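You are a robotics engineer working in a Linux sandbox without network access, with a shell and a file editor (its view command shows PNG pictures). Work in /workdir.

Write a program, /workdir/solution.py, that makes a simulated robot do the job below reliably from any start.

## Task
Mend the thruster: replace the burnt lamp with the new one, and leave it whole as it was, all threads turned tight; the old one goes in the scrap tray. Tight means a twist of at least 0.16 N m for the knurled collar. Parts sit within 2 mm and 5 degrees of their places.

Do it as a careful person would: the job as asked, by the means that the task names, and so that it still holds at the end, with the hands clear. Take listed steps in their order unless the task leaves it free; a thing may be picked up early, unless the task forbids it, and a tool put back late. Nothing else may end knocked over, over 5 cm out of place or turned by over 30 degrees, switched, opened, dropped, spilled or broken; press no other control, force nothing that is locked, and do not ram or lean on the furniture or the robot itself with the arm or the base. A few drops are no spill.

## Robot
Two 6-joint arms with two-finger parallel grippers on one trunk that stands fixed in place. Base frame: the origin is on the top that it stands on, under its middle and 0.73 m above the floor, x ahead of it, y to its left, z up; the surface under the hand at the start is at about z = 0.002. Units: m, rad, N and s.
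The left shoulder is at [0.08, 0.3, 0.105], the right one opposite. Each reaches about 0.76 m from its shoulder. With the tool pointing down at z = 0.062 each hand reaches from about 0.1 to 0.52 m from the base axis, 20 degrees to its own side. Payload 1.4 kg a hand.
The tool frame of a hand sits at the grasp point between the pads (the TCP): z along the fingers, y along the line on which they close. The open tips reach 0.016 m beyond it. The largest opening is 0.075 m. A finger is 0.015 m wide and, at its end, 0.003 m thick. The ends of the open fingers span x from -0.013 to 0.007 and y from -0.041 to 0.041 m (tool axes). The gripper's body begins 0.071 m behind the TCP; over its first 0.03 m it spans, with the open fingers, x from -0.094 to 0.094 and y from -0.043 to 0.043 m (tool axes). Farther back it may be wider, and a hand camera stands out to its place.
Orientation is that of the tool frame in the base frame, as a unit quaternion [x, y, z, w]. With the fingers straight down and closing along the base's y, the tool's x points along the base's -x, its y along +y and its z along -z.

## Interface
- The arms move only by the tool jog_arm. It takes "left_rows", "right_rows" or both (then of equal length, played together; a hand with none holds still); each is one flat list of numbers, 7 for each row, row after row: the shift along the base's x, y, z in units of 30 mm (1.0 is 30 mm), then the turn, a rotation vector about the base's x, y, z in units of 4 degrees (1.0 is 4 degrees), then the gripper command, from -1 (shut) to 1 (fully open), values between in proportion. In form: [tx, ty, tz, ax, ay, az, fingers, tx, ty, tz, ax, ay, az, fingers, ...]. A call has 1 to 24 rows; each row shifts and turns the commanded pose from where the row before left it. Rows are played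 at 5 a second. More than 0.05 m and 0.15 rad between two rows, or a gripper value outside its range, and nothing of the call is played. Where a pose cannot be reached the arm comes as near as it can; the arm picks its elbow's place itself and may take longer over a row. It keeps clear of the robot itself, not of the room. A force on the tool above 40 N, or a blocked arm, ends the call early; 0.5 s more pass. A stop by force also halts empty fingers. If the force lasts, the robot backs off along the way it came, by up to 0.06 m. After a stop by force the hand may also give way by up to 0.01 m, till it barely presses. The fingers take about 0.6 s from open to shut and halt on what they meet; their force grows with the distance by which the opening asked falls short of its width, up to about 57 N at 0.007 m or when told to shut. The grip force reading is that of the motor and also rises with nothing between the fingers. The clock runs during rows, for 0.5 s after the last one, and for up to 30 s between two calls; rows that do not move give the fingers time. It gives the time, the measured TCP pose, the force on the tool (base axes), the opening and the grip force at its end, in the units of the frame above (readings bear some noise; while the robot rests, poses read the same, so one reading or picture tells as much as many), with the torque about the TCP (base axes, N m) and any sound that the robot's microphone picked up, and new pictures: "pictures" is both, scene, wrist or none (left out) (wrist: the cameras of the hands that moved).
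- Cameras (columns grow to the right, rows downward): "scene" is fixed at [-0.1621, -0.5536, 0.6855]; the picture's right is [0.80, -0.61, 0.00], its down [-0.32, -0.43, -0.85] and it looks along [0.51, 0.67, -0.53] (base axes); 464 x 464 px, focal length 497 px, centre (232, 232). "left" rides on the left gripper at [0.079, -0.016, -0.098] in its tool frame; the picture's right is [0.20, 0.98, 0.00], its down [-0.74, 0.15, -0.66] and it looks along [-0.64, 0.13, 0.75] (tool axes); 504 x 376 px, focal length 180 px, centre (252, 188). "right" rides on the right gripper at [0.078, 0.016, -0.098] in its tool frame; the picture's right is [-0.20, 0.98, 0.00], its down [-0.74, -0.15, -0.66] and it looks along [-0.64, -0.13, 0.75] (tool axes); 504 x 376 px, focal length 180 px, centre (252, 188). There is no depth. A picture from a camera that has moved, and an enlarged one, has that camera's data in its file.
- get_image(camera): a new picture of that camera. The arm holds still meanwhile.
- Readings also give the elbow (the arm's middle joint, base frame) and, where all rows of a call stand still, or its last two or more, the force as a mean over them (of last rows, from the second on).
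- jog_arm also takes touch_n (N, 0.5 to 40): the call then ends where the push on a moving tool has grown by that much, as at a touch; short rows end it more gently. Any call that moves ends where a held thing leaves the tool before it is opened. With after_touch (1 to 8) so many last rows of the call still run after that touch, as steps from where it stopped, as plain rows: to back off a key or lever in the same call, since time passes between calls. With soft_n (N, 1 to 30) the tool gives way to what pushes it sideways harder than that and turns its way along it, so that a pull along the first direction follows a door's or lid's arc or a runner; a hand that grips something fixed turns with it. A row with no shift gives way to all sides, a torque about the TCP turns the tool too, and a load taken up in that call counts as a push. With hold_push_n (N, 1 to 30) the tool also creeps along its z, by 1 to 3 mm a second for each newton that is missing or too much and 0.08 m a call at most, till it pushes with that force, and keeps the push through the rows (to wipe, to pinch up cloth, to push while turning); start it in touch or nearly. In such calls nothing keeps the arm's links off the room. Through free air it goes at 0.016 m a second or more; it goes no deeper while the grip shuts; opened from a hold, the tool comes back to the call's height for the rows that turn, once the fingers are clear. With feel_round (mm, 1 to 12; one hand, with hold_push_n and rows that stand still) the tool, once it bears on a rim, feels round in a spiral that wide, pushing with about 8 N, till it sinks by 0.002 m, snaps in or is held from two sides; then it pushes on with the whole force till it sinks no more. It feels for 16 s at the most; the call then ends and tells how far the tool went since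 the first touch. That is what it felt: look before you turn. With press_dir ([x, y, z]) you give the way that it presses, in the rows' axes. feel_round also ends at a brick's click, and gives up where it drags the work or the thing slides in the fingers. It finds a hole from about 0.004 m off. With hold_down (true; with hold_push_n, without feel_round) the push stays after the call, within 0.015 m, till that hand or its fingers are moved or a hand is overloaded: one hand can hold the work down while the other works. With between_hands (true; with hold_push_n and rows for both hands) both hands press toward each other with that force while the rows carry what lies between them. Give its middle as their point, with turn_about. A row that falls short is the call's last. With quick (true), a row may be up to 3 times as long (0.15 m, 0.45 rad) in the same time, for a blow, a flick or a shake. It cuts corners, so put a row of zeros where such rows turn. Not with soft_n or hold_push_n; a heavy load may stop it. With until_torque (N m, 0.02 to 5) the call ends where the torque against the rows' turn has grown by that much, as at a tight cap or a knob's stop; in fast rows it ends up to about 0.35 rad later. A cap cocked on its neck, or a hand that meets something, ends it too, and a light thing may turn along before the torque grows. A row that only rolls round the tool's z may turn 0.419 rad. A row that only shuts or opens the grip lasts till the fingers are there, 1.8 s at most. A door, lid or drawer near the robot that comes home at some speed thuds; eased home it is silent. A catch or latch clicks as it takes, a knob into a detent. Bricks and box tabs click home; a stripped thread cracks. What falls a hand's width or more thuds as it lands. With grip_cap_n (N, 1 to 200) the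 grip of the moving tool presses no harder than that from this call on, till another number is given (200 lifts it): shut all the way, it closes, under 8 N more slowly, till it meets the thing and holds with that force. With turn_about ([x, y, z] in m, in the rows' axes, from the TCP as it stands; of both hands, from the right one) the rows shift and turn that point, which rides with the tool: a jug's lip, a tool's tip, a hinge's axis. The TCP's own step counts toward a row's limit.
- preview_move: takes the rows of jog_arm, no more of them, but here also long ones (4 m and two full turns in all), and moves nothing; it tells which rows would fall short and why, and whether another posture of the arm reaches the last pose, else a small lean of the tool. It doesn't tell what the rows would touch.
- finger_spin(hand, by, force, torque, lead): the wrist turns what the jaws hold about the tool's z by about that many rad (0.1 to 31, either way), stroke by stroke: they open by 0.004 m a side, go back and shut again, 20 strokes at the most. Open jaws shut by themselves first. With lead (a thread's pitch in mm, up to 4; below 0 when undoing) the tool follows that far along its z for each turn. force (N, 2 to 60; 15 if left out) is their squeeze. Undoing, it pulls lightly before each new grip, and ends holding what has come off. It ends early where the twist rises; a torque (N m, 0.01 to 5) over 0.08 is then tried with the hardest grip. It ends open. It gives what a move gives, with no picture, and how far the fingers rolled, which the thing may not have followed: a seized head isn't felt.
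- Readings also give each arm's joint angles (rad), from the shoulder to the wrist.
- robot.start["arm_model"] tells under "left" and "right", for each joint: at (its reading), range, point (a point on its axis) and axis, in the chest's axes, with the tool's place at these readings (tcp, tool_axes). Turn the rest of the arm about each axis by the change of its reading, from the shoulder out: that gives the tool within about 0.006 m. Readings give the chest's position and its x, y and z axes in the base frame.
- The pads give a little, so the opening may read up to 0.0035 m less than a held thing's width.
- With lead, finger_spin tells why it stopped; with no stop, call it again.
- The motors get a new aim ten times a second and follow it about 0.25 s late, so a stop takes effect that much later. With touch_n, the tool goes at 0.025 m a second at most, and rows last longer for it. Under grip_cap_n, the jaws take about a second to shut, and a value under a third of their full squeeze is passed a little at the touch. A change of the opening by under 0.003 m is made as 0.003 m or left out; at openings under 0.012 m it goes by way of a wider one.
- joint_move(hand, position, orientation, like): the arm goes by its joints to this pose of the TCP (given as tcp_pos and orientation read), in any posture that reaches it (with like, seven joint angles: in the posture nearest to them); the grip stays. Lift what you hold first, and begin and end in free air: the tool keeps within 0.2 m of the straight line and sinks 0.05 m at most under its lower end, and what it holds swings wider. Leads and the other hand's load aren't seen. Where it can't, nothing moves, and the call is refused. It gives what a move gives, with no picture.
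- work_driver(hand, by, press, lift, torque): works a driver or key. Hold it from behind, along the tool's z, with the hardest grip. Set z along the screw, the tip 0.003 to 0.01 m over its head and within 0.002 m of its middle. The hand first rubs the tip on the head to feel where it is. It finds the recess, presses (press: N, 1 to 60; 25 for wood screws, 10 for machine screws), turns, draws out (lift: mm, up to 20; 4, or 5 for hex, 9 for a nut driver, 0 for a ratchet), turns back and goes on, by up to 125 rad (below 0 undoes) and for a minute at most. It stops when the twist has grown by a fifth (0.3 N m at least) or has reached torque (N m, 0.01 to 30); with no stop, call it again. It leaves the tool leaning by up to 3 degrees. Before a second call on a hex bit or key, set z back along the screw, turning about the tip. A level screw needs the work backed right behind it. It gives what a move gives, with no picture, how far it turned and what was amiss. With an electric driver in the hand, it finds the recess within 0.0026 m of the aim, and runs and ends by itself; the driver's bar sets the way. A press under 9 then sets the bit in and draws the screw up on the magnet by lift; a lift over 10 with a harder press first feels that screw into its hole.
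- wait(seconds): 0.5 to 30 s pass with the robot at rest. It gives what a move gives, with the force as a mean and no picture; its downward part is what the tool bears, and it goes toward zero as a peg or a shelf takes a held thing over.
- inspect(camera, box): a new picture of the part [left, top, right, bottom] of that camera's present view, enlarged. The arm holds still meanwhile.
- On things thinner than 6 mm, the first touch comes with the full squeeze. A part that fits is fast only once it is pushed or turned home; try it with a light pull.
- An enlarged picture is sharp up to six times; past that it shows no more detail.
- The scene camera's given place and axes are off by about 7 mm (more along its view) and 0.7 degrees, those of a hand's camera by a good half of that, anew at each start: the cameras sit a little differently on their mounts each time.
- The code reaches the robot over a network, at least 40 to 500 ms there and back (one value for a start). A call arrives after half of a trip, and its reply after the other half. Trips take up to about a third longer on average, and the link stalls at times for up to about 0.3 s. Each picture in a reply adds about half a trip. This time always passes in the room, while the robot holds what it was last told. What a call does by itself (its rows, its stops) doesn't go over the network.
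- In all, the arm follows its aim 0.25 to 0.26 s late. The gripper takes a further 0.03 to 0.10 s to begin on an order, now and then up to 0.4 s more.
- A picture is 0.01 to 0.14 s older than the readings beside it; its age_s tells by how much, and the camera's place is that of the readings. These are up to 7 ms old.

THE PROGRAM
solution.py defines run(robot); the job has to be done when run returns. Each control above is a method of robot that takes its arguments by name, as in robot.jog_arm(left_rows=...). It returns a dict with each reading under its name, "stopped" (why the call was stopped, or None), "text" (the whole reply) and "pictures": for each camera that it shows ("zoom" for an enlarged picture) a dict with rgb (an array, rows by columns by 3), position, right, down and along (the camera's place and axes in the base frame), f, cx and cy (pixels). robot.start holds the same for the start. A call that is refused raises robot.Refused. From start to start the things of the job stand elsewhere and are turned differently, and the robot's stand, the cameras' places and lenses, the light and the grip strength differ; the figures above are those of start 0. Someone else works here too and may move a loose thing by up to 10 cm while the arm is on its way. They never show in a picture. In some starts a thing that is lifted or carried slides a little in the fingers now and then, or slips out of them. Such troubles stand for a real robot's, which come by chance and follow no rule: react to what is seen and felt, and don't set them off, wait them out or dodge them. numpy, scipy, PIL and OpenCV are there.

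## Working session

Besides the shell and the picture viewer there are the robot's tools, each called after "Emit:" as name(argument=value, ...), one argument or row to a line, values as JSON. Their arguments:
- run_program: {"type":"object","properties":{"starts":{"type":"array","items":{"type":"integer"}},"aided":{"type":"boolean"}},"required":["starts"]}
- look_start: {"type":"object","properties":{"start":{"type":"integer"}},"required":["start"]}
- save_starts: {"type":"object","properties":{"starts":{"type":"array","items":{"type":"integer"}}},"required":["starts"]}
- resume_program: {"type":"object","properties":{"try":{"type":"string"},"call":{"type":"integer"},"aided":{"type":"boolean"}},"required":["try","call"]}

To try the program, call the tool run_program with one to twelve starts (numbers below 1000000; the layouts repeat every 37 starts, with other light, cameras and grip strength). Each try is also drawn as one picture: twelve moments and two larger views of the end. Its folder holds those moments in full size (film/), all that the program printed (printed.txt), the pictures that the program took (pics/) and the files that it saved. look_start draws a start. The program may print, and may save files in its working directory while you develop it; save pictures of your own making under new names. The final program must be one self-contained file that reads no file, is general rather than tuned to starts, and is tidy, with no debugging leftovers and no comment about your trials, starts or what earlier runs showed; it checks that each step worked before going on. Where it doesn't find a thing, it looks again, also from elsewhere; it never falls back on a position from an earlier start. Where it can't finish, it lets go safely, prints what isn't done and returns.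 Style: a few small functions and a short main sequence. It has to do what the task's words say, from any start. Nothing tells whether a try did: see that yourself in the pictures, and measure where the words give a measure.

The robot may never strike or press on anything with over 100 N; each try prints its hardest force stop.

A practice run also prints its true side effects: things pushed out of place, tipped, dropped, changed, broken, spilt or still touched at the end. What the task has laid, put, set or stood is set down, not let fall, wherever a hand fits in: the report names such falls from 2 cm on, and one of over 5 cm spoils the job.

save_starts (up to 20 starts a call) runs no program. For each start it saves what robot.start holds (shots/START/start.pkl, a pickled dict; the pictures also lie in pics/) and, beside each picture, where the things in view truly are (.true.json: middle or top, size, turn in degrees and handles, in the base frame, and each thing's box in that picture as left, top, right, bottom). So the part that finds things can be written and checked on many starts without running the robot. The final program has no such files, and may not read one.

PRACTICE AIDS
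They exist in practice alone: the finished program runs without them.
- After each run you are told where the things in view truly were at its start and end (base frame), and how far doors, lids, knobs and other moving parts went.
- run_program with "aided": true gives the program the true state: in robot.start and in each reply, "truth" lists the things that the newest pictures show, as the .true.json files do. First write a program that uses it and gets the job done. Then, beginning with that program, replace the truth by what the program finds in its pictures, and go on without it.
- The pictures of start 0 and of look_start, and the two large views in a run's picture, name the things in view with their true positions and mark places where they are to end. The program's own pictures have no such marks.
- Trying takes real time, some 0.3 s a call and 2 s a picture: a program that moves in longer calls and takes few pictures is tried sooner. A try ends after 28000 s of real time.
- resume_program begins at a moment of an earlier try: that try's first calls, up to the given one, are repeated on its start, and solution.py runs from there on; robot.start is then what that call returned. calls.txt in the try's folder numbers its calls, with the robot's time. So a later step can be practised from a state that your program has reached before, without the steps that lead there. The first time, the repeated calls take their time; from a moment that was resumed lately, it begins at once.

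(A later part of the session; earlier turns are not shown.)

Emit:
run_program(
  starts=[30,17,33,19,36,18],
  aided=true,
)

```text
start 30: the program ran to its end; ended at 504 s after 327 calls; force stops 0; side effects: none; picture: runs/026_start30/film.png
truly, at the start (base frame, m): thruster body middle [0.339, 0.162, 0.058], turned -45.0 degrees; lamp middle [0.149, 0.247, 0.012], turned -7.0 degrees; thruster dome middle [0.339, 0.162, 0.132], turned -45.0 degrees; knurled collar middle [0.339, 0.162, 0.114], turned -45.0 degrees; scrap top [0.199, 0.12, 0.006], turned -3.0 degrees; landing leg middle [0.341, -0.213, 0.044], turned 180.0 degrees; landing leg middle [0.341, -0.169, 0.044], turned -180.0 degrees; leaflet middle [0.549, 0.23, 0.133], turned -90.0 degrees; leaflet middle [0.544, -0.392, 0.133], turned -90.0 degrees; moon base middle [0.27, -0.362, 0.037], turned -90.0 degrees; landing leg middle [0.341, -0.125, 0.044], turned -180.0 degrees; scrap tray middle [0.199, 0.12, 0.013], turned -3.0 degrees; white fuel tank middle [0.18, -0.087, 0.024], turned -90.0 degrees
truly, at the end (base frame, m): thruster body middle [0.337, 0.162, 0.058], turned -43.0 degrees; lamp middle [0.149, 0.247, 0.012], turned -7.0 degrees; vane cage middle [0.378, 0.387, 0.013], turned -150.0 degrees; thruster dome middle [0.28, 0.283, 0.02], turned -29.0 degrees; knurled collar middle [0.369, 0.283, 0.01], turned 30.0 degrees; burnt lamp middle [0.336, 0.161, 0.115], turned -43.0 degrees; scrap top [0.199, 0.12, 0.006], turned -3.0 degrees; landing leg middle [0.341, -0.213, 0.044], turned 180.0 degrees; landing leg middle [0.341, -0.169, 0.044], turned -180.0 degrees; leaflet middle [0.544, -0.392, 0.133], turned -90.0 degrees; moon base middle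 [0.27, -0.362, 0.037], turned -90.0 degrees; landing leg middle [0.341, -0.125, 0.044], turned -180.0 degrees; scrap tray middle [0.199, 0.12, 0.013], turned -3.0 degrees; white fuel tank middle [0.18, -0.087, 0.024], turned -90.0 degrees; leaflet middle [0.549, 0.23, 0.133], turned -90.0 degrees
Once more: the cage slipped out of the fingers.
Can't take the cage off: the cage is nowhere to be seen. Not done: take the cage off; put the burnt lamp in the scrap tray; put the new lamp in; put the cage back; put the dome back; screw the collar tight

start 17: the program ran to its end; ended at 870 s after 617 calls; force stops 0; side effects: none; picture: runs/026_start17/film.png
truly, at the start (base frame, m): thruster body middle [0.219, 0.165, 0.058], turned -100.0 degrees; lamp middle [0.386, 0.304, 0.012], turned -105.0 degrees; thruster dome middle [0.219, 0.165, 0.132], turned -100.0 degrees; knurled collar middle [0.219, 0.165, 0.114], turned -100.0 degrees; scrap top [0.2, 0.383, 0.006], turned -90.0 degrees; leaflet middle [0.544, 0.285, 0.133], turned -90.0 degrees; leaflet middle [0.544, -0.342, 0.133], turned -90.0 degrees; landing leg middle [0.341, -0.163, 0.044], turned 180.0 degrees; moon base middle [0.27, -0.312, 0.037], turned -90.0 degrees; landing leg middle [0.341, -0.119, 0.044], turned -180.0 degrees; white fuel tank middle [0.24, -0.162, 0.024], turned -90.0 degrees; landing leg middle [0.341, -0.075, 0.044], turned -180.0 degrees; scrap tray middle [0.2, 0.383, 0.013], turned -90.0 degrees; orange fuel tank middle [0.24, -0.102, 0.024], turned -90.0 degrees; landing leg middle [0.341, -0.031, 0.044], turned -180.0 degrees; orange fuel tank middle [0.17, -0.162, 0.024], turned -90.0 degrees
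truly, at the end (base frame, m): thruster body middle [0.215, 0.171, 0.058], turned -110.0 degrees; thruster dome middle [0.214, 0.172, 0.132], turned -110.0 degrees; knurled collar middle [0.215, 0.171, 0.114], turned -70.0 degrees; burnt lamp middle [0.203, 0.381, 0.016], turned -100.0 degrees; scrap top [0.2, 0.383, 0.006], turned -90.0 degrees; leaflet middle [0.544, -0.342, 0.133], turned -90.0 degrees; landing leg middle [0.341, -0.163, 0.044], turned 180.0 degrees; moon base middle [0.27, -0.312, 0.037], turned -90.0 degrees; landing leg middle [0.341, -0.119, 0.044], turned -180.0 degrees; white fuel tank middle [0.24, -0.162, 0.024], turned -90.0 degrees; landing leg middle [0.341, -0.075, 0.044], turned -180.0 degrees; orange fuel tank middle [0.24, -0.102, 0.024], turned -90.0 degrees; landing leg middle [0.341, -0.031, 0.044], turned -180.0 degrees; orange fuel tank middle [0.17, -0.162, 0.024], turned -90.0 degrees; white fuel tank middle [0.18, -0.037, 0.024], turned -90.0 degrees; scrap tray middle [0.2, 0.383, 0.013], turned -90.0 degrees

start 33: the program ran to its end; ended at 904 s after 680 calls; force stops 0; side effects: none; picture: runs/026_start33/film.png
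truly, at the start (base frame, m): thruster body middle [0.281, 0.149, 0.058], turned -70.0 degrees; lamp middle [0.142, 0.103, 0.012], turned -100.0 degrees; thruster dome middle [0.281, 0.149, 0.132], turned -70.0 degrees; knurled collar middle [0.281, 0.149, 0.114], turned -70.0 degrees; scrap top [0.2, 0.383, 0.006], turned -90.0 degrees; leaflet middle [0.544, 0.283, 0.133], turned -90.0 degrees; leaflet middle [0.544, -0.342, 0.133], turned -90.0 degrees; landing leg middle [0.341, -0.163, 0.044], turned 180.0 degrees; moon base middle [0.27, -0.312, 0.037], turned -90.0 degrees; landing leg middle [0.341, -0.119, 0.044], turned -180.0 degrees; white fuel tank middle [0.24, -0.162, 0.024], turned -90.0 degrees; landing leg middle [0.341, -0.075, 0.044], turned -180.0 degrees; scrap tray middle [0.2, 0.383, 0.013], turned -90.0 degrees; orange fuel tank middle [0.24, -0.102, 0.024], turned -90.0 degrees; landing leg middle [0.341, -0.031, 0.044], turned -180.0 degrees; orange fuel tank middle [0.17, -0.162, 0.024], turned -90.0 degrees
truly, at the end (base frame, m): thruster body middle [0.281, 0.15, 0.058], turned -73.0 degrees; thruster dome middle [0.281, 0.15, 0.132], turned -69.0 degrees; knurled collar middle [0.281, 0.15, 0.114], turned -13.0 degrees; burnt lamp middle [0.203, 0.381, 0.016], turned -63.0 degrees; scrap top [0.2, 0.383, 0.006], turned -90.0 degrees; leaflet middle [0.544, -0.342, 0.133], turned -90.0 degrees; landing leg middle [0.341, -0.163, 0.044], turned 180.0 degrees; moon base middle [0.27, -0.312, 0.037], turned -90.0 degrees; landing leg middle [0.341, -0.119, 0.044], turned -180.0 degrees; white fuel tank middle [0.24, -0.162, 0.024], turned -90.0 degrees; landing leg middle [0.341, -0.075, 0.044], turned -180.0 degrees; landing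 leg middle [0.341, -0.031, 0.044], turned -180.0 degrees; orange fuel tank middle [0.24, -0.102, 0.024], turned -90.0 degrees; orange fuel tank middle [0.17, -0.162, 0.024], turned -90.0 degrees; white fuel tank middle [0.18, -0.037, 0.024], turned -90.0 degrees; leaflet middle [0.544, 0.283, 0.133], turned -90.0 degrees
Once more: the cage has moved.

start 19: the program ran to its end; ended at 699 s after 598 calls; force stops 0; side effects: none; picture: runs/026_start19/film.png
truly, at the start (base frame, m): thruster body middle [0.367, 0.236, 0.058], turned -104.0 degrees; lamp middle [0.365, -0.002, 0.012], turned 153.0 degrees; thruster dome middle [0.367, 0.236, 0.132], turned -104.0 degrees; knurled collar middle [0.367, 0.236, 0.114], turned -104.0 degrees; scrap top [0.322, 0.091, 0.006], turned 177.0 degrees; landing leg middle [0.441, -0.263, 0.044], turned 180.0 degrees; landing leg middle [0.441, -0.219, 0.044], turned -180.0 degrees; white fuel tank middle [0.34, -0.262, 0.024], turned -90.0 degrees; landing leg middle [0.441, -0.175, 0.044], turned -180.0 degrees; orange fuel tank middle [0.34, -0.202, 0.024], turned -90.0 degrees; moon base middle [0.37, -0.412, 0.037], turned -90.0 degrees; landing leg middle [0.441, -0.131, 0.044], turned -180.0 degrees; scrap tray middle [0.322, 0.091, 0.013], turned 177.0 degrees; leaflet middle [0.642, 0.205, 0.133], turned -91.0 degrees; leaflet middle [0.644, -0.442, 0.133], turned -90.0 degrees; engine bell middle [0.27, -0.567, 0.017], turned -90.0 degrees
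truly, at the end (base frame, m): thruster body middle [0.367, 0.236, 0.058], turned -103.0 degrees; thruster dome middle [0.367, 0.235, 0.132], turned -99.0 degrees; knurled collar middle [0.367, 0.236, 0.114], turned -48.0 degrees; burnt lamp middle [0.326, 0.09, 0.016], turned -132.0 degrees; scrap top [0.322, 0.091, 0.006], turned 177.0 degrees; landing leg middle [0.441, -0.263, 0.044], turned 180.0 degrees; landing leg middle [0.441, -0.219, 0.044], turned -180.0 degrees; white fuel tank middle [0.34, -0.262, 0.024], turned -90.0 degrees; landing leg middle [0.441, -0.175, 0.044], turned -180.0 degrees; orange fuel tank middle [0.34, -0.202, 0.024], turned -90.0 degrees; moon base middle [0.37, -0.412, 0.037], turned -90.0 degrees; landing leg middle [0.441, -0.131, 0.044], turned -180.0 degrees; scrap tray middle [0.322, 0.091, 0.013], turned 177.0 degrees; leaflet middle [0.644, -0.442, 0.133], turned -90.0 degrees; leaflet middle [0.642, 0.205, 0.133], turned -91.0 degrees; engine bell middle [0.27, -0.567, 0.017], turned -90.0 degrees

start 36: the program ran to its end; ended at 786 s after 536 calls; force stops 0; side effects: none; picture: runs/026_start36/film.png
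truly, at the start (base frame, m): thruster body middle [0.442, 0.238, 0.058], turned -140.0 degrees; lamp middle [0.3, 0.097, 0.012], turned -47.0 degrees; thruster dome middle [0.442, 0.238, 0.132], turned -141.0 degrees; knurled collar middle [0.442, 0.238, 0.114], turned -140.0 degrees; scrap top [0.3, 0.333, 0.006], turned -90.0 degrees; landing leg middle [0.441, -0.213, 0.044], turned 180.0 degrees; moon base middle [0.37, -0.362, 0.037], turned -90.0 degrees; white fuel tank middle [0.34, -0.212, 0.024], turned -90.0 degrees; landing leg middle [0.441, -0.169, 0.044], turned -180.0 degrees; scrap tray middle [0.3, 0.333, 0.013], turned -90.0 degrees; orange fuel tank middle [0.34, -0.152, 0.024], turned -90.0 degrees; landing leg middle [0.441, -0.125, 0.044], turned -180.0 degrees; landing leg middle [0.441, -0.081, 0.044], turned -180.0 degrees; leaflet middle [0.637, 0.232, 0.133], turned -89.0 degrees; leaflet middle [0.644, -0.392, 0.133], turned -90.0 degrees; engine bell middle [0.27, -0.517, 0.017], turned -90.0 degrees
truly, at the end (base frame, m): thruster body middle [0.442, 0.238, 0.058], turned -140.0 degrees; thruster dome middle [0.442, 0.237, 0.132], turned -147.0 degrees; knurled collar middle [0.42, 0.352, 0.01], turned -68.0 degrees; burnt lamp middle [0.303, 0.334, 0.016], turned -122.0 degrees; scrap top [0.3, 0.333, 0.006], turned -90.0 degrees; landing leg middle [0.441, -0.213, 0.044], turned 180.0 degrees; moon base middle [0.37, -0.362, 0.037], turned -90.0 degrees; white fuel tank middle [0.34, -0.212, 0.024], turned -90.0 degrees; landing leg middle [0.441, -0.169, 0.044], turned -180.0 degrees; orange fuel tank middle [0.34, -0.152, 0.024], turned -90.0 degrees; landing leg middle [0.441, -0.125, 0.044], turned -180.0 degrees;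 landing leg middle [0.441, -0.081, 0.044], turned -180.0 degrees; scrap tray middle [0.3, 0.333, 0.013], turned -90.0 degrees; leaflet middle [0.644, -0.392, 0.133], turned -90.0 degrees; engine bell middle [0.27, -0.517, 0.017], turned -90.0 degrees; leaflet middle [0.637, 0.232, 0.133], turned -89.0 degrees
Can't screw the collar tight: the collar is nowhere to be seen. Not done: screw the collar tight

start 18: the program ran to its end; ended at 714 s after 529 calls; force stops 0; side effects: none; picture: runs/026_start18/film.png
truly, at the start (base frame, m): thruster body middle [0.436, 0.153, 0.058], turned -115.0 degrees; lamp middle [0.261, 0.107, 0.012], turned 26.0 degrees; thruster dome middle [0.436, 0.153, 0.132], turned -115.0 degrees; knurled collar middle [0.436, 0.153, 0.114], turned -115.0 degrees; scrap top [0.271, 0.199, 0.006], turned 11.0 degrees; landing leg middle [0.441, -0.213, 0.044], turned 180.0 degrees; moon base middle [0.37, -0.362, 0.037], turned -90.0 degrees; white fuel tank middle [0.34, -0.212, 0.024], turned -90.0 degrees; landing leg middle [0.441, -0.169, 0.044], turned -180.0 degrees; orange fuel tank middle [0.27, -0.212, 0.024], turned -90.0 degrees; orange fuel tank middle [0.34, -0.152, 0.024], turned -90.0 degrees; scrap tray middle [0.271, 0.199, 0.013], turned 11.0 degrees; landing leg middle [0.441, -0.125, 0.044], turned -180.0 degrees; landing leg middle [0.441, -0.081, 0.044], turned -180.0 degrees; leaflet middle [0.644, 0.233, 0.133], turned -90.0 degrees; white fuel tank middle [0.28, -0.087, 0.024], turned -90.0 degrees
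truly, at the end (base frame, m): thruster body middle [0.436, 0.153, 0.058], turned -114.0 degrees; thruster dome middle [0.435, 0.152, 0.132], turned -127.0 degrees; knurled collar middle [0.372, 0.073, 0.01], turned 170.0 degrees; burnt lamp middle [0.274, 0.202, 0.016], turned -121.0 degrees; scrap top [0.271, 0.199, 0.006], turned 10.0 degrees; landing leg middle [0.441, -0.213, 0.044], turned 180.0 degrees; moon base middle [0.37, -0.362, 0.037], turned -90.0 degrees; white fuel tank middle [0.34, -0.212, 0.024], turned -90.0 degrees; landing leg middle [0.441, -0.169, 0.044], turned -180.0 degrees; orange fuel tank middle [0.27, -0.212, 0.024], turned -90.0 degrees; orange fuel tank middle [0.34, -0.152, 0.024], turned -90.0 degrees; landing leg middle [0.441, -0.125, 0.044], turned -180.0 degrees; scrap tray middle [0.271, 0.199, 0.013], turned 10.0 degrees; landing leg middle [0.441, -0.081, 0.044], turned -180.0 degrees; white fuel tank middle [0.28, -0.087, 0.024], turned -90.0 degrees; leaflet middle [0.644, -0.392, 0.133], turned -90.0 degrees
Can't screw the collar tight: the collar is nowhere to be seen. Not done: screw the collar tight
```

```bash
cd /workdir; wc dev/prog.py; cat dev/prog.py | sed -n 1,330p
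```

```text
  913  5277 42477 dev/prog.py
"""Replaces the thruster's burnt lamp, with the left arm.

The arm's readings are off by degrees, so the hand camera takes its bearings from the ruling of the cutting mat.
The round parts are measured by laying their outlines on enlarged pictures, both at rest and in the hand.
A pose is a 4 x 4 matrix; that of a part sits at the middle of its foot, that of the neck at its top.
"""
from collections import namedtuple

import cv2
import numpy as np
from scipy.optimize import least_squares
from scipy.spatial.transform import Rotation as Rot

MAT_Z, CELL, NECK_Z, TRAY_FLOOR_Z, TRAVEL_Z = 0.002, 0.01, 0.114, 0.0065, 0.178
UP = np.array([0.0, 0.0, 1.0])
PLAN = np.dstack(np.meshgrid(np.arange(0.05, 0.62, 0.002), np.arange(-0.2, 0.48, 0.002), 0.0, indexing="ij"))

# The hand, in the tool's axes. It leans outward at work, since the wrist can't point it straight down that high.
CAMERA_AT = np.array([0.0786, -0.0164, -0.0975])
CAMERA_AXES = Rot.from_quat([-0.2722, -0.2212, 0.5913, 0.7262]).as_matrix()
TIP_CORNER, PAD = np.array([0.005, 0.0015, 0.016]), np.array([0, 0, 0.016])
HULL = np.array([(x, y, z) for x in np.linspace(-0.094, 0.094, 9) for y in (-0.045, 0, 0.045) for z in (-0.071, -0.13)]
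                + [t * CAMERA_AT + (1 - t) * PAD for t in (0.2, 0.4, 0.6, 0.8)])
OPEN, LEAN = 0.075, np.radians(15)
WRIST, STRETCH, ELBOW = np.array([0, 0, -0.2]), 0.458, 0.075

# Where the hand goes to look round: distance and bearing from the shoulder, and spin.
LOOKOUTS = [(0.2, -5, 0), (0.2, -25, 0), (0.23, -55, 0), (0.3, -25, 0), (0.3, 0, 0), (0.22, -40, 90), (0.33, -45, 70),
            (0.32, -55, 0), (0.36, -35, 0), (0.3, -15, -70), (0.2, -20, -70), (0.17, 0, 0), (0.17, -20, 60)]

# Colours as log red/green, log blue/green and log brightness, each less the mat's, and how far they may stray.
RED = (1.3, -0.39, -0.2), (0.4, 0.25, 0.9)
ORANGE = (0.87, -1.0, -0.1), (0.3, 0.45, 0.9)
BRASS = (0.55, -1.2, -0.3), (0.25, 0.4, 0.9)
GREEN = (-0.55, -0.75, -0.75), (0.4, 0.3, 0.7)
CREAM = (0.33, -0.65, 0.55), (0.25, 0.45, 0.6)
PALE = (0.29, -0.35, 0.4), (0.2, 0.2, 0.7)
SOOT = (0.42, -0.5, -1.1), (0.25, 0.25, 0.6)

# profile: (radius, height) from the foot's rim up and inward; colours: by the height at which they show;
# grip: the pads' ends over the foot; seat: the foot over the neck's top in the whole thruster.
Part = namedtuple("Part", "profile colours grip seat")
LAMP = np.array([(10, 0), (10, 18.15), (9.75, 18.7), (0, 18.7)]) / 1000
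CAGE = np.array([(15.05, 0), (15.05, 13.95), (13, 13.95)]) / 1000
DOME = np.array([(21.05, 0), (21.05, 3), (18.05, 3)]
                + [(18.05 * np.cos(a), 18.3 + 16.8 * np.sin(a)) for a in np.radians(range(0, 91, 5))]) / 1000
COLLAR = np.array([(27.5, 0), (27.5, 13.9), (26, 15.5), (18.25, 15.5), (18.25, 13)]) / 1000
HEAD = np.r_[COLLAR[:3], [(0.01805, 0.0155)], DOME[3:] + [0, 0.0075]]
NECK = np.array([(22, -8.1), (22, -1.1), (21, 0), (10.25, 0), (10.25, -5)]) / 1000
PARTS = {
    "neck": Part(NECK, {-0.003: BRASS}, 0, 0),
    "head": Part(HEAD, {0.026: ORANGE}, 0, -0.0075),
    "burnt lamp": Part(LAMP, {0.01: SOOT}, 0.0115, -0.0083),
    "new lamp": Part(LAMP, {0.003: GREEN, 0.018: CREAM}, 0.0115, -0.0083),
    "cage": Part(CAGE, {0.01: PALE}, 0.005, 0),
    "dome": Part(DOME, {0.018: ORANGE}, 0.009, 0),
    "collar": Part(COLLAR, {0.015: PALE}, 0.004, -0.0075),
}
THREAD = 0.006


class Trouble(Exception):
    """The job can't go on."""


class Missed(Exception):
    """A part is not where the hand needs it; the step has to begin again."""


# ---------------------------------------------------------------- geometry

def turn(rotvec):
    return Rot.from_rotvec(rotvec).as_matrix()


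def frame(place, axes=np.eye(3)):
    pose = np.eye(4)
    pose[:3, :3], pose[:3, 3] = axes, place
    return pose


def camera_pose(picture):
    axes = np.transpose([picture["right"], picture["down"], picture["along"]])
    return frame(picture["position"], Rot.from_matrix(axes).as_matrix())


def apply(pose, points):
    return np.asarray(points) @ pose[:3, :3].T + pose[:3, 3]


def gap(a, b):
    """The shift and the turn that lead from one pose to another."""
    return np.r_[b[:3, 3] - a[:3, 3], Rot.from_matrix(b[:3, :3] @ a[:3, :3].T).as_rotvec()]


def moved(pose, step):
    step = np.r_[step, 0, 0, 0]
    return frame(pose[:3, 3] + step[:3], turn(step[3:6]) @ pose[:3, :3])


def apart(a, b):
    return np.linalg.norm(np.asarray(a)[..., :2] - np.asarray(b)[..., :2], axis=-1)


# ---------------------------------------------------------------- pictures

def blur(image, sigma):
    return cv2.GaussianBlur(np.asarray(image, np.float32), (0, 0), sigma)


def lookup(image, uv):
    uv = uv.astype(np.float32)
    return cv2.remap(image, uv[..., 0], uv[..., 1], cv2.INTER_LINEAR)


def peaks(values, places, spacing, least):
    """The places of the three highest peaks, the highest first."""
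    top = (values == cv2.dilate(values, np.ones((spacing, spacing)))) & (values > least)
    return places[top][np.argsort(-values[top])[:3]]


class View:
    """A picture and the pose of its camera."""

    def __init__(self, picture, pose):
        self.rgb, self.f, self.pose = picture["rgb"], picture["f"], pose
        self.centre = np.array([picture["cx"], picture["cy"]]) - 0.5
        self.size = np.array(self.rgb.shape[1::-1])

    def ray(self, uv):
        return self.pose[:3, :3] @ np.r_[(uv - self.centre) / self.f, 1]

    def pixel(self, points):
        local = (np.asarray(points) - self.pose[:3, 3]) @ self.pose[:3, :3]
        return local[..., :2] / np.maximum(local[..., 2:], 1e-3) * self.f + self.centre

    def sample(self, image, points):
        return lookup(np.asarray(image, np.float32), self.pixel(points))

    def mat(self):
        r, g, b = np.moveaxis(blur(self.rgb, 1.5), -1, 0)
        return (b > 1.22 * r) & (b > 1.06 * g) & (g > 1.04 * r) & (b > 30)

    def likeness(self, colour):
        logs = np.log(blur(self.rgb, 0.6) + 8)
        r, g, b = np.moveaxis(logs - np.median(logs[self.mat()], axis=0), -1, 0)
        return np.exp(-(((np.dstack([r - g, b - g, (r + g + b) / 3]) - colour[0]) / colour[1]) ** 2).sum(-1))


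def fit_to_ruling(view, origin):
    """Refines the view's pose on the mat's ruling; origin is a crossing of two bold lines.
    Returns how far the bold lines lie from where origin puts them, or None without a sure fit."""
    mask = cv2.erode(view.mat().astype(np.float32), np.ones((5, 5)))
    grey = np.log(view.rgb.sum(-1) + 30.0)
    lines = mask * np.clip(grey - blur(grey * mask, view.f / 45) / (blur(mask, view.f / 45) + 1e-6), -0.15, 0.25)
    ahead = (view.pose[:3, 3] + 0.3 * view.pose[2, 3] * view.pose[:3, 2])[:2]
    middle = origin + np.round((ahead - origin) / (5 * CELL)) * 5 * CELL
    ticks = np.arange(-240, 240) * CELL / 8
    offsets = np.meshgrid(ticks, ticks, indexing="ij")
    plane = np.dstack([offsets[0] + middle[0], offsets[1] + middle[1], 0 * offsets[0] + MAT_Z])
    k, nodes = 2 * np.pi / CELL, plane[4::8, 4::8]

    def phase(step, where):
        eye, rays = view.pose[:3, 3] + step[:3], (nodes[where] - view.pose[:3, 3]) @ turn(step[3:]).T
        return k * (eye + rays * (MAT_Z - eye[2]) / rays[:, 2:] - nodes[where])[:, :2]

    for rough in (True, True, False, False):
        flat, seen = view.sample(lines, plane), view.sample(mask, plane)
        good = blur(seen, 6)[4::8, 4::8] > 0.6
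        if good.sum() < 60:
            return None
        waves = np.dstack([(blur(flat * np.cos(k * a), 7) - 1j * blur(flat * np.sin(k * a), 7))[4::8, 4::8] * good
                           for a in offsets])
        if rough:  # the change of phase between neighbouring cells doesn't wrap round
            i, j = np.nonzero(good[:-1, :-1])
            near, far = (np.r_[i, i], np.r_[j, j]), (np.r_[i + 1, i], np.r_[j, j + 1])
            wave = waves[far] * waves[near].conj()
            weight, first = np.abs(wave) ** 0.5, np.zeros(6)
            miss = lambda s: np.r_[(weight * (phase(s, far) - phase(s, near) - np.angle(wave))).ravel(), 100 * s[:2]]
        else:
            wave = waves[good]
            wave = wave / np.maximum(np.abs(wave), np.percentile(np.abs(wave), 70) + 1e-9)
            mean = np.angle(wave.sum(0))
            weight, first = np.abs(wave), np.r_[mean / k, 0, 0, 0, 0]
            miss = lambda s: (weight * (phase(s, good) - mean - np.angle(wave / np.exp(1j * mean)))).ravel()
        weight = np.minimum(weight / (np.percentile(weight, 70) + 1e-9), 1)
        fit = least_squares(miss, first, loss="cauchy", f_scale=0.05 if rough else 0.15, x_scale=[0.2] * 3 + [1] * 3)
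        view.pose = moved(view.pose, fit.x)
    if (np.abs(wave.sum(0)) < 0.85 * np.abs(wave).sum(0)).any():
        return None
    every_fifth = lambda image, axis: image.sum(axis)[::8].reshape(-1, 5).sum(0)
    bold = np.array([(every_fifth(flat, axis) / (every_fifth(seen, axis) + 1)).argmax() for axis in (1, 0)])
    return ((bold + 2) % 5 - 2) * CELL


def eye_from_fingertips(view, width):
    """The camera's place on the hand, from a view (in the tool's axes) of the dark fingertips over the mat."""
    blue = cv2.resize(blur(view.rgb[..., 2], 0.7), None, fx=4, fy=4, interpolation=cv2.INTER_CUBIC)
    rows, columns = (np.indices(blue.shape) - 1.5) / 4
    middle, half, rays = TIP_CORNER * [1, 0, 1], np.array([0, width / 2 + TIP_CORNER[1], 0]), []
    for side in (-1, 1):
        tip = view.pixel(middle + side * half) + [0, 15]
        for reach in (60, 14):
            near = (abs(columns - tip[0]) < reach) & (abs(rows - tip[1]) < reach)
            dark = near & (blue <= np.percentile(blue[near], [4, 60]).mean())
            _, labels, stats, _ = cv2.connectedComponentsWithStats(dark.astype(np.uint8))
            finger = labels == 1 + stats[1:, 4].argmax()
            top = rows[finger].min()
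            tip = np.array([columns[finger & (rows < top + 2.5)].mean(), top])
        rays.append(view.ray(tip))
    depth, miss = np.linalg.lstsq(np.c_[-rays[0], rays[1]], 2 * half, rcond=None)[:2]
    return middle - depth @ rays / 2 if miss.sum() < 0.001 ** 2 else None


def hidden(profile, points, eye):
    """Which points, given like the eye in a part's axes, lie behind that part."""
    outer = profile[:profile[:, 1].argmax() + 1]
    way = (eye - points) / np.linalg.norm(eye - points, axis=1, keepdims=True)
    path = points[:, None] + way[:, None] * np.geomspace(0.001, 0.08, 50)[:, None]
    solid = np.interp(path[..., 2], outer[:, 1], outer[:, 0], left=0, right=0)
    return (np.hypot(path[..., 0], path[..., 1]) < solid - 0.0002).any(1)


def outline(profile, eye):
    """Points on a round part's rims and flanks as the eye sees them, with their directions, in the part's axes."""
    bearing, distance = np.arctan2(eye[1], eye[0]), np.hypot(*eye[:2])
    ring = lambda r, z, a: np.c_[r * np.cos(a + bearing), r * np.sin(a + bearing), z + 0 * a]
    points, tangents, last = [], [], np.array([1.0, 0.0])
    for (r, z), side in zip(profile, np.diff(profile, axis=0)):
        n, way = round(np.hypot(*side) * 1000), side / np.hypot(*side)
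        a = np.linspace(0, 2 * np.pi, int(r * 6000), endpoint=False)
        facing = [dz * (distance * np.cos(a) - r) > dr * (eye[2] - z) for dr, dz in (last, way)]
        a = a[(facing[0] != facing[1]) | (last @ way < 0.98)]
        points.append(ring(r, z, a))
        tangents.append(ring(1, 0, a + np.pi / 2))
        grazing = (r + (eye[2] - z) * way[0] / way[1]) / distance if way[1] > 0 else 1
        for sign in (-1, 1) if n and abs(grazing) < 1 else ():
            t, a = (np.arange(n) + 0.5) / n, np.full(n, sign * np.arccos(grazing))
            points.append(ring(r + side[0] * t, z + side[1] * t, a))
            tangents.append(ring(*way, a))
        last = way
    return np.vstack(points), np.vstack(tangents)


def trace(view, profile, pose, others):
    """An outline as far as the view shows it: its points in the part's axes, their pixels and normals."""
    eye = view.pose[:3, 3]
    points, tangents = outline(profile, apply(np.linalg.inv(pose), eye))
    uv = view.pixel(apply(pose, points))
    along = view.pixel(apply(pose, points + 1e-4 * tangents)) - uv
    seen = ((uv > 2) & (uv < view.size - 3)).all(1)
    for other, place in [(profile, pose), *others]:
        back = np.linalg.inv(place)
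        seen &= ~hidden(other, apply(back @ pose, points), apply(back, eye))
    normals = along[:, ::-1] * [1, -1] / np.linalg.norm(along, axis=1, keepdims=True)
    return points[seen], uv[seen], normals[seen]


def edges(view, sigma, uv, normals):
    """The change of colour across an outline at the pixels uv[point, trial]."""
    soft = blur(np.sqrt(view.rgb + 10.0) * 20, sigma)
    across, down = (lookup(cv2.Sobel(soft, cv2.CV_32F, *way) / 8, uv) for way in ((1, 0), (0, 1)))
    nx, ny = normals.T[:, :, None, None]
    square, aslant = np.linalg.norm([across * nx + down * ny, down * nx - across * ny], axis=-1)
    return np.maximum(square - 0.7 * aslant, 0) * sigma


def snap(view, profile, guess, others, loose):
    """Draws an outline onto the nearest edges; only a loose part may rise or tilt.
    Returns its pose and the share of the outline that was found."""
    spread = np.array([0.01, 0.01, 0.01, 0.1, 0.1, 0] if loose else [0.01, 0.01, 0, 0, 0, 0])
    pose, step = guess, np.zeros(6)
    for window in (5, 3, 2, 1.5):
        points, uv, normals = trace(view, profile, pose, others)
        if len(points) < 40:
            return guess, 0
        offsets = np.arange(-window, window + 0.01, 0.125)
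        strength = edges(view, 1.0, uv[:, None] + normals[:, None] * offsets[:, None], normals)
        best = (strength * np.exp(-0.5 * (offsets / window) ** 2 * (window > 2))).argmax(1)
        peak = strength.max(1) * (best > 0) * (best < len(offsets) - 1)
        goal, weight = uv + normals * offsets[best, None], np.clip(peak / 4 - 0.4, 0, 1)
        miss = lambda s: ((view.pixel(apply(moved(guess, s * spread), points)) - goal) * normals).sum(1)
        step = least_squares(lambda s: np.r_[weight * miss(s), 0.5 * s], step, loss="cauchy", f_scale=0.25 * window).x
        pose = moved(guess, step * spread)
    return pose, np.mean(np.minimum(3 * weight, 1) * (abs(miss(step)) < 0.8))


def fit_part(view, profile, guess, reach, others, loose):
    """The best of the places within reach of the guess at which a part's outline meets the picture's edges."""
    points, _, normals = trace(view, profile, guess, others)
    if len(points) < 40:
        return guess, 0
    ticks = np.linspace(-reach, reach, 49)
    shifts = np.dstack(np.meshgrid(ticks, ticks, 0))
    pace = max(1.5, reach / 24 * view.f / np.linalg.norm(guess[:3, 3] - view.pose[:3, 3]))
    strength = edges(view, pace, view.pixel(apply(guess, points)[:, None] + shifts.reshape(-1, 3)), normals)
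    match = (strength / (strength + 6)).sum(0).reshape(49, 49)
    starts = [guess] + [moved(guess, shift) for shift in peaks(match, shifts, 5, 0.7 * match.max())]
    return max((snap(view, profile, start, others, loose) for start in starts), key=lambda fit: fit[1])


def coloured_spots(view, part, z):
    """The places where patches of the part's colours and size suggest that it stands at this height."""
    radius = part.profile[0, 0]
    flats = [view.sample(view.likeness(colour), PLAN + UP * (z + height)) for height, colour in part.colours.items()]
    return peaks(np.min([blur(flat, radius * 300) - blur(flat, radius * 900) for flat in flats], 0), PLAN + UP * z, 15, 0.03)


def tray_in(view):
    """The middle of the tray's floor, if the view shows the whole tray."""
    red = view.sample(view.likeness(RED), PLAN + UP * 0.013) > 0.3
    for blob in cv2.findContours(red.astype(np.uint8), cv2.RETR_EXTERNAL, cv2.CHAIN_APPROX_NONE)[0]:
        (column, row), sides, _ = cv2.minAreaRect(blob)
        if 0.072 < min(sides) * 0.002 < 0.125 and 0.092 < max(sides) * 0.002 < 0.145:
            return PLAN[round(row), round(column)] + UP * TRAY_FLOOR_Z
    return None


# ---------------------------------------------------------------- the arm

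class Arm:
    """The arm's kinematics."""

    def __init__(self, model, chest):
        joints = [i for i, axis in enumerate(model["axis"]) if any(axis)]
        self.axes = [model["axis"][i] / np.linalg.norm(model["axis"][i]) for i in joints]
        self.points = np.array(model["point"])[joints] + chest
        self.home, self.range = np.array(model["at"])[joints], np.array(model["range"])[joints]
        self.tool = frame(np.add(model["tcp"], chest), Rot.from_matrix(np.transpose(model["tool_axes"])).as_matrix())
```

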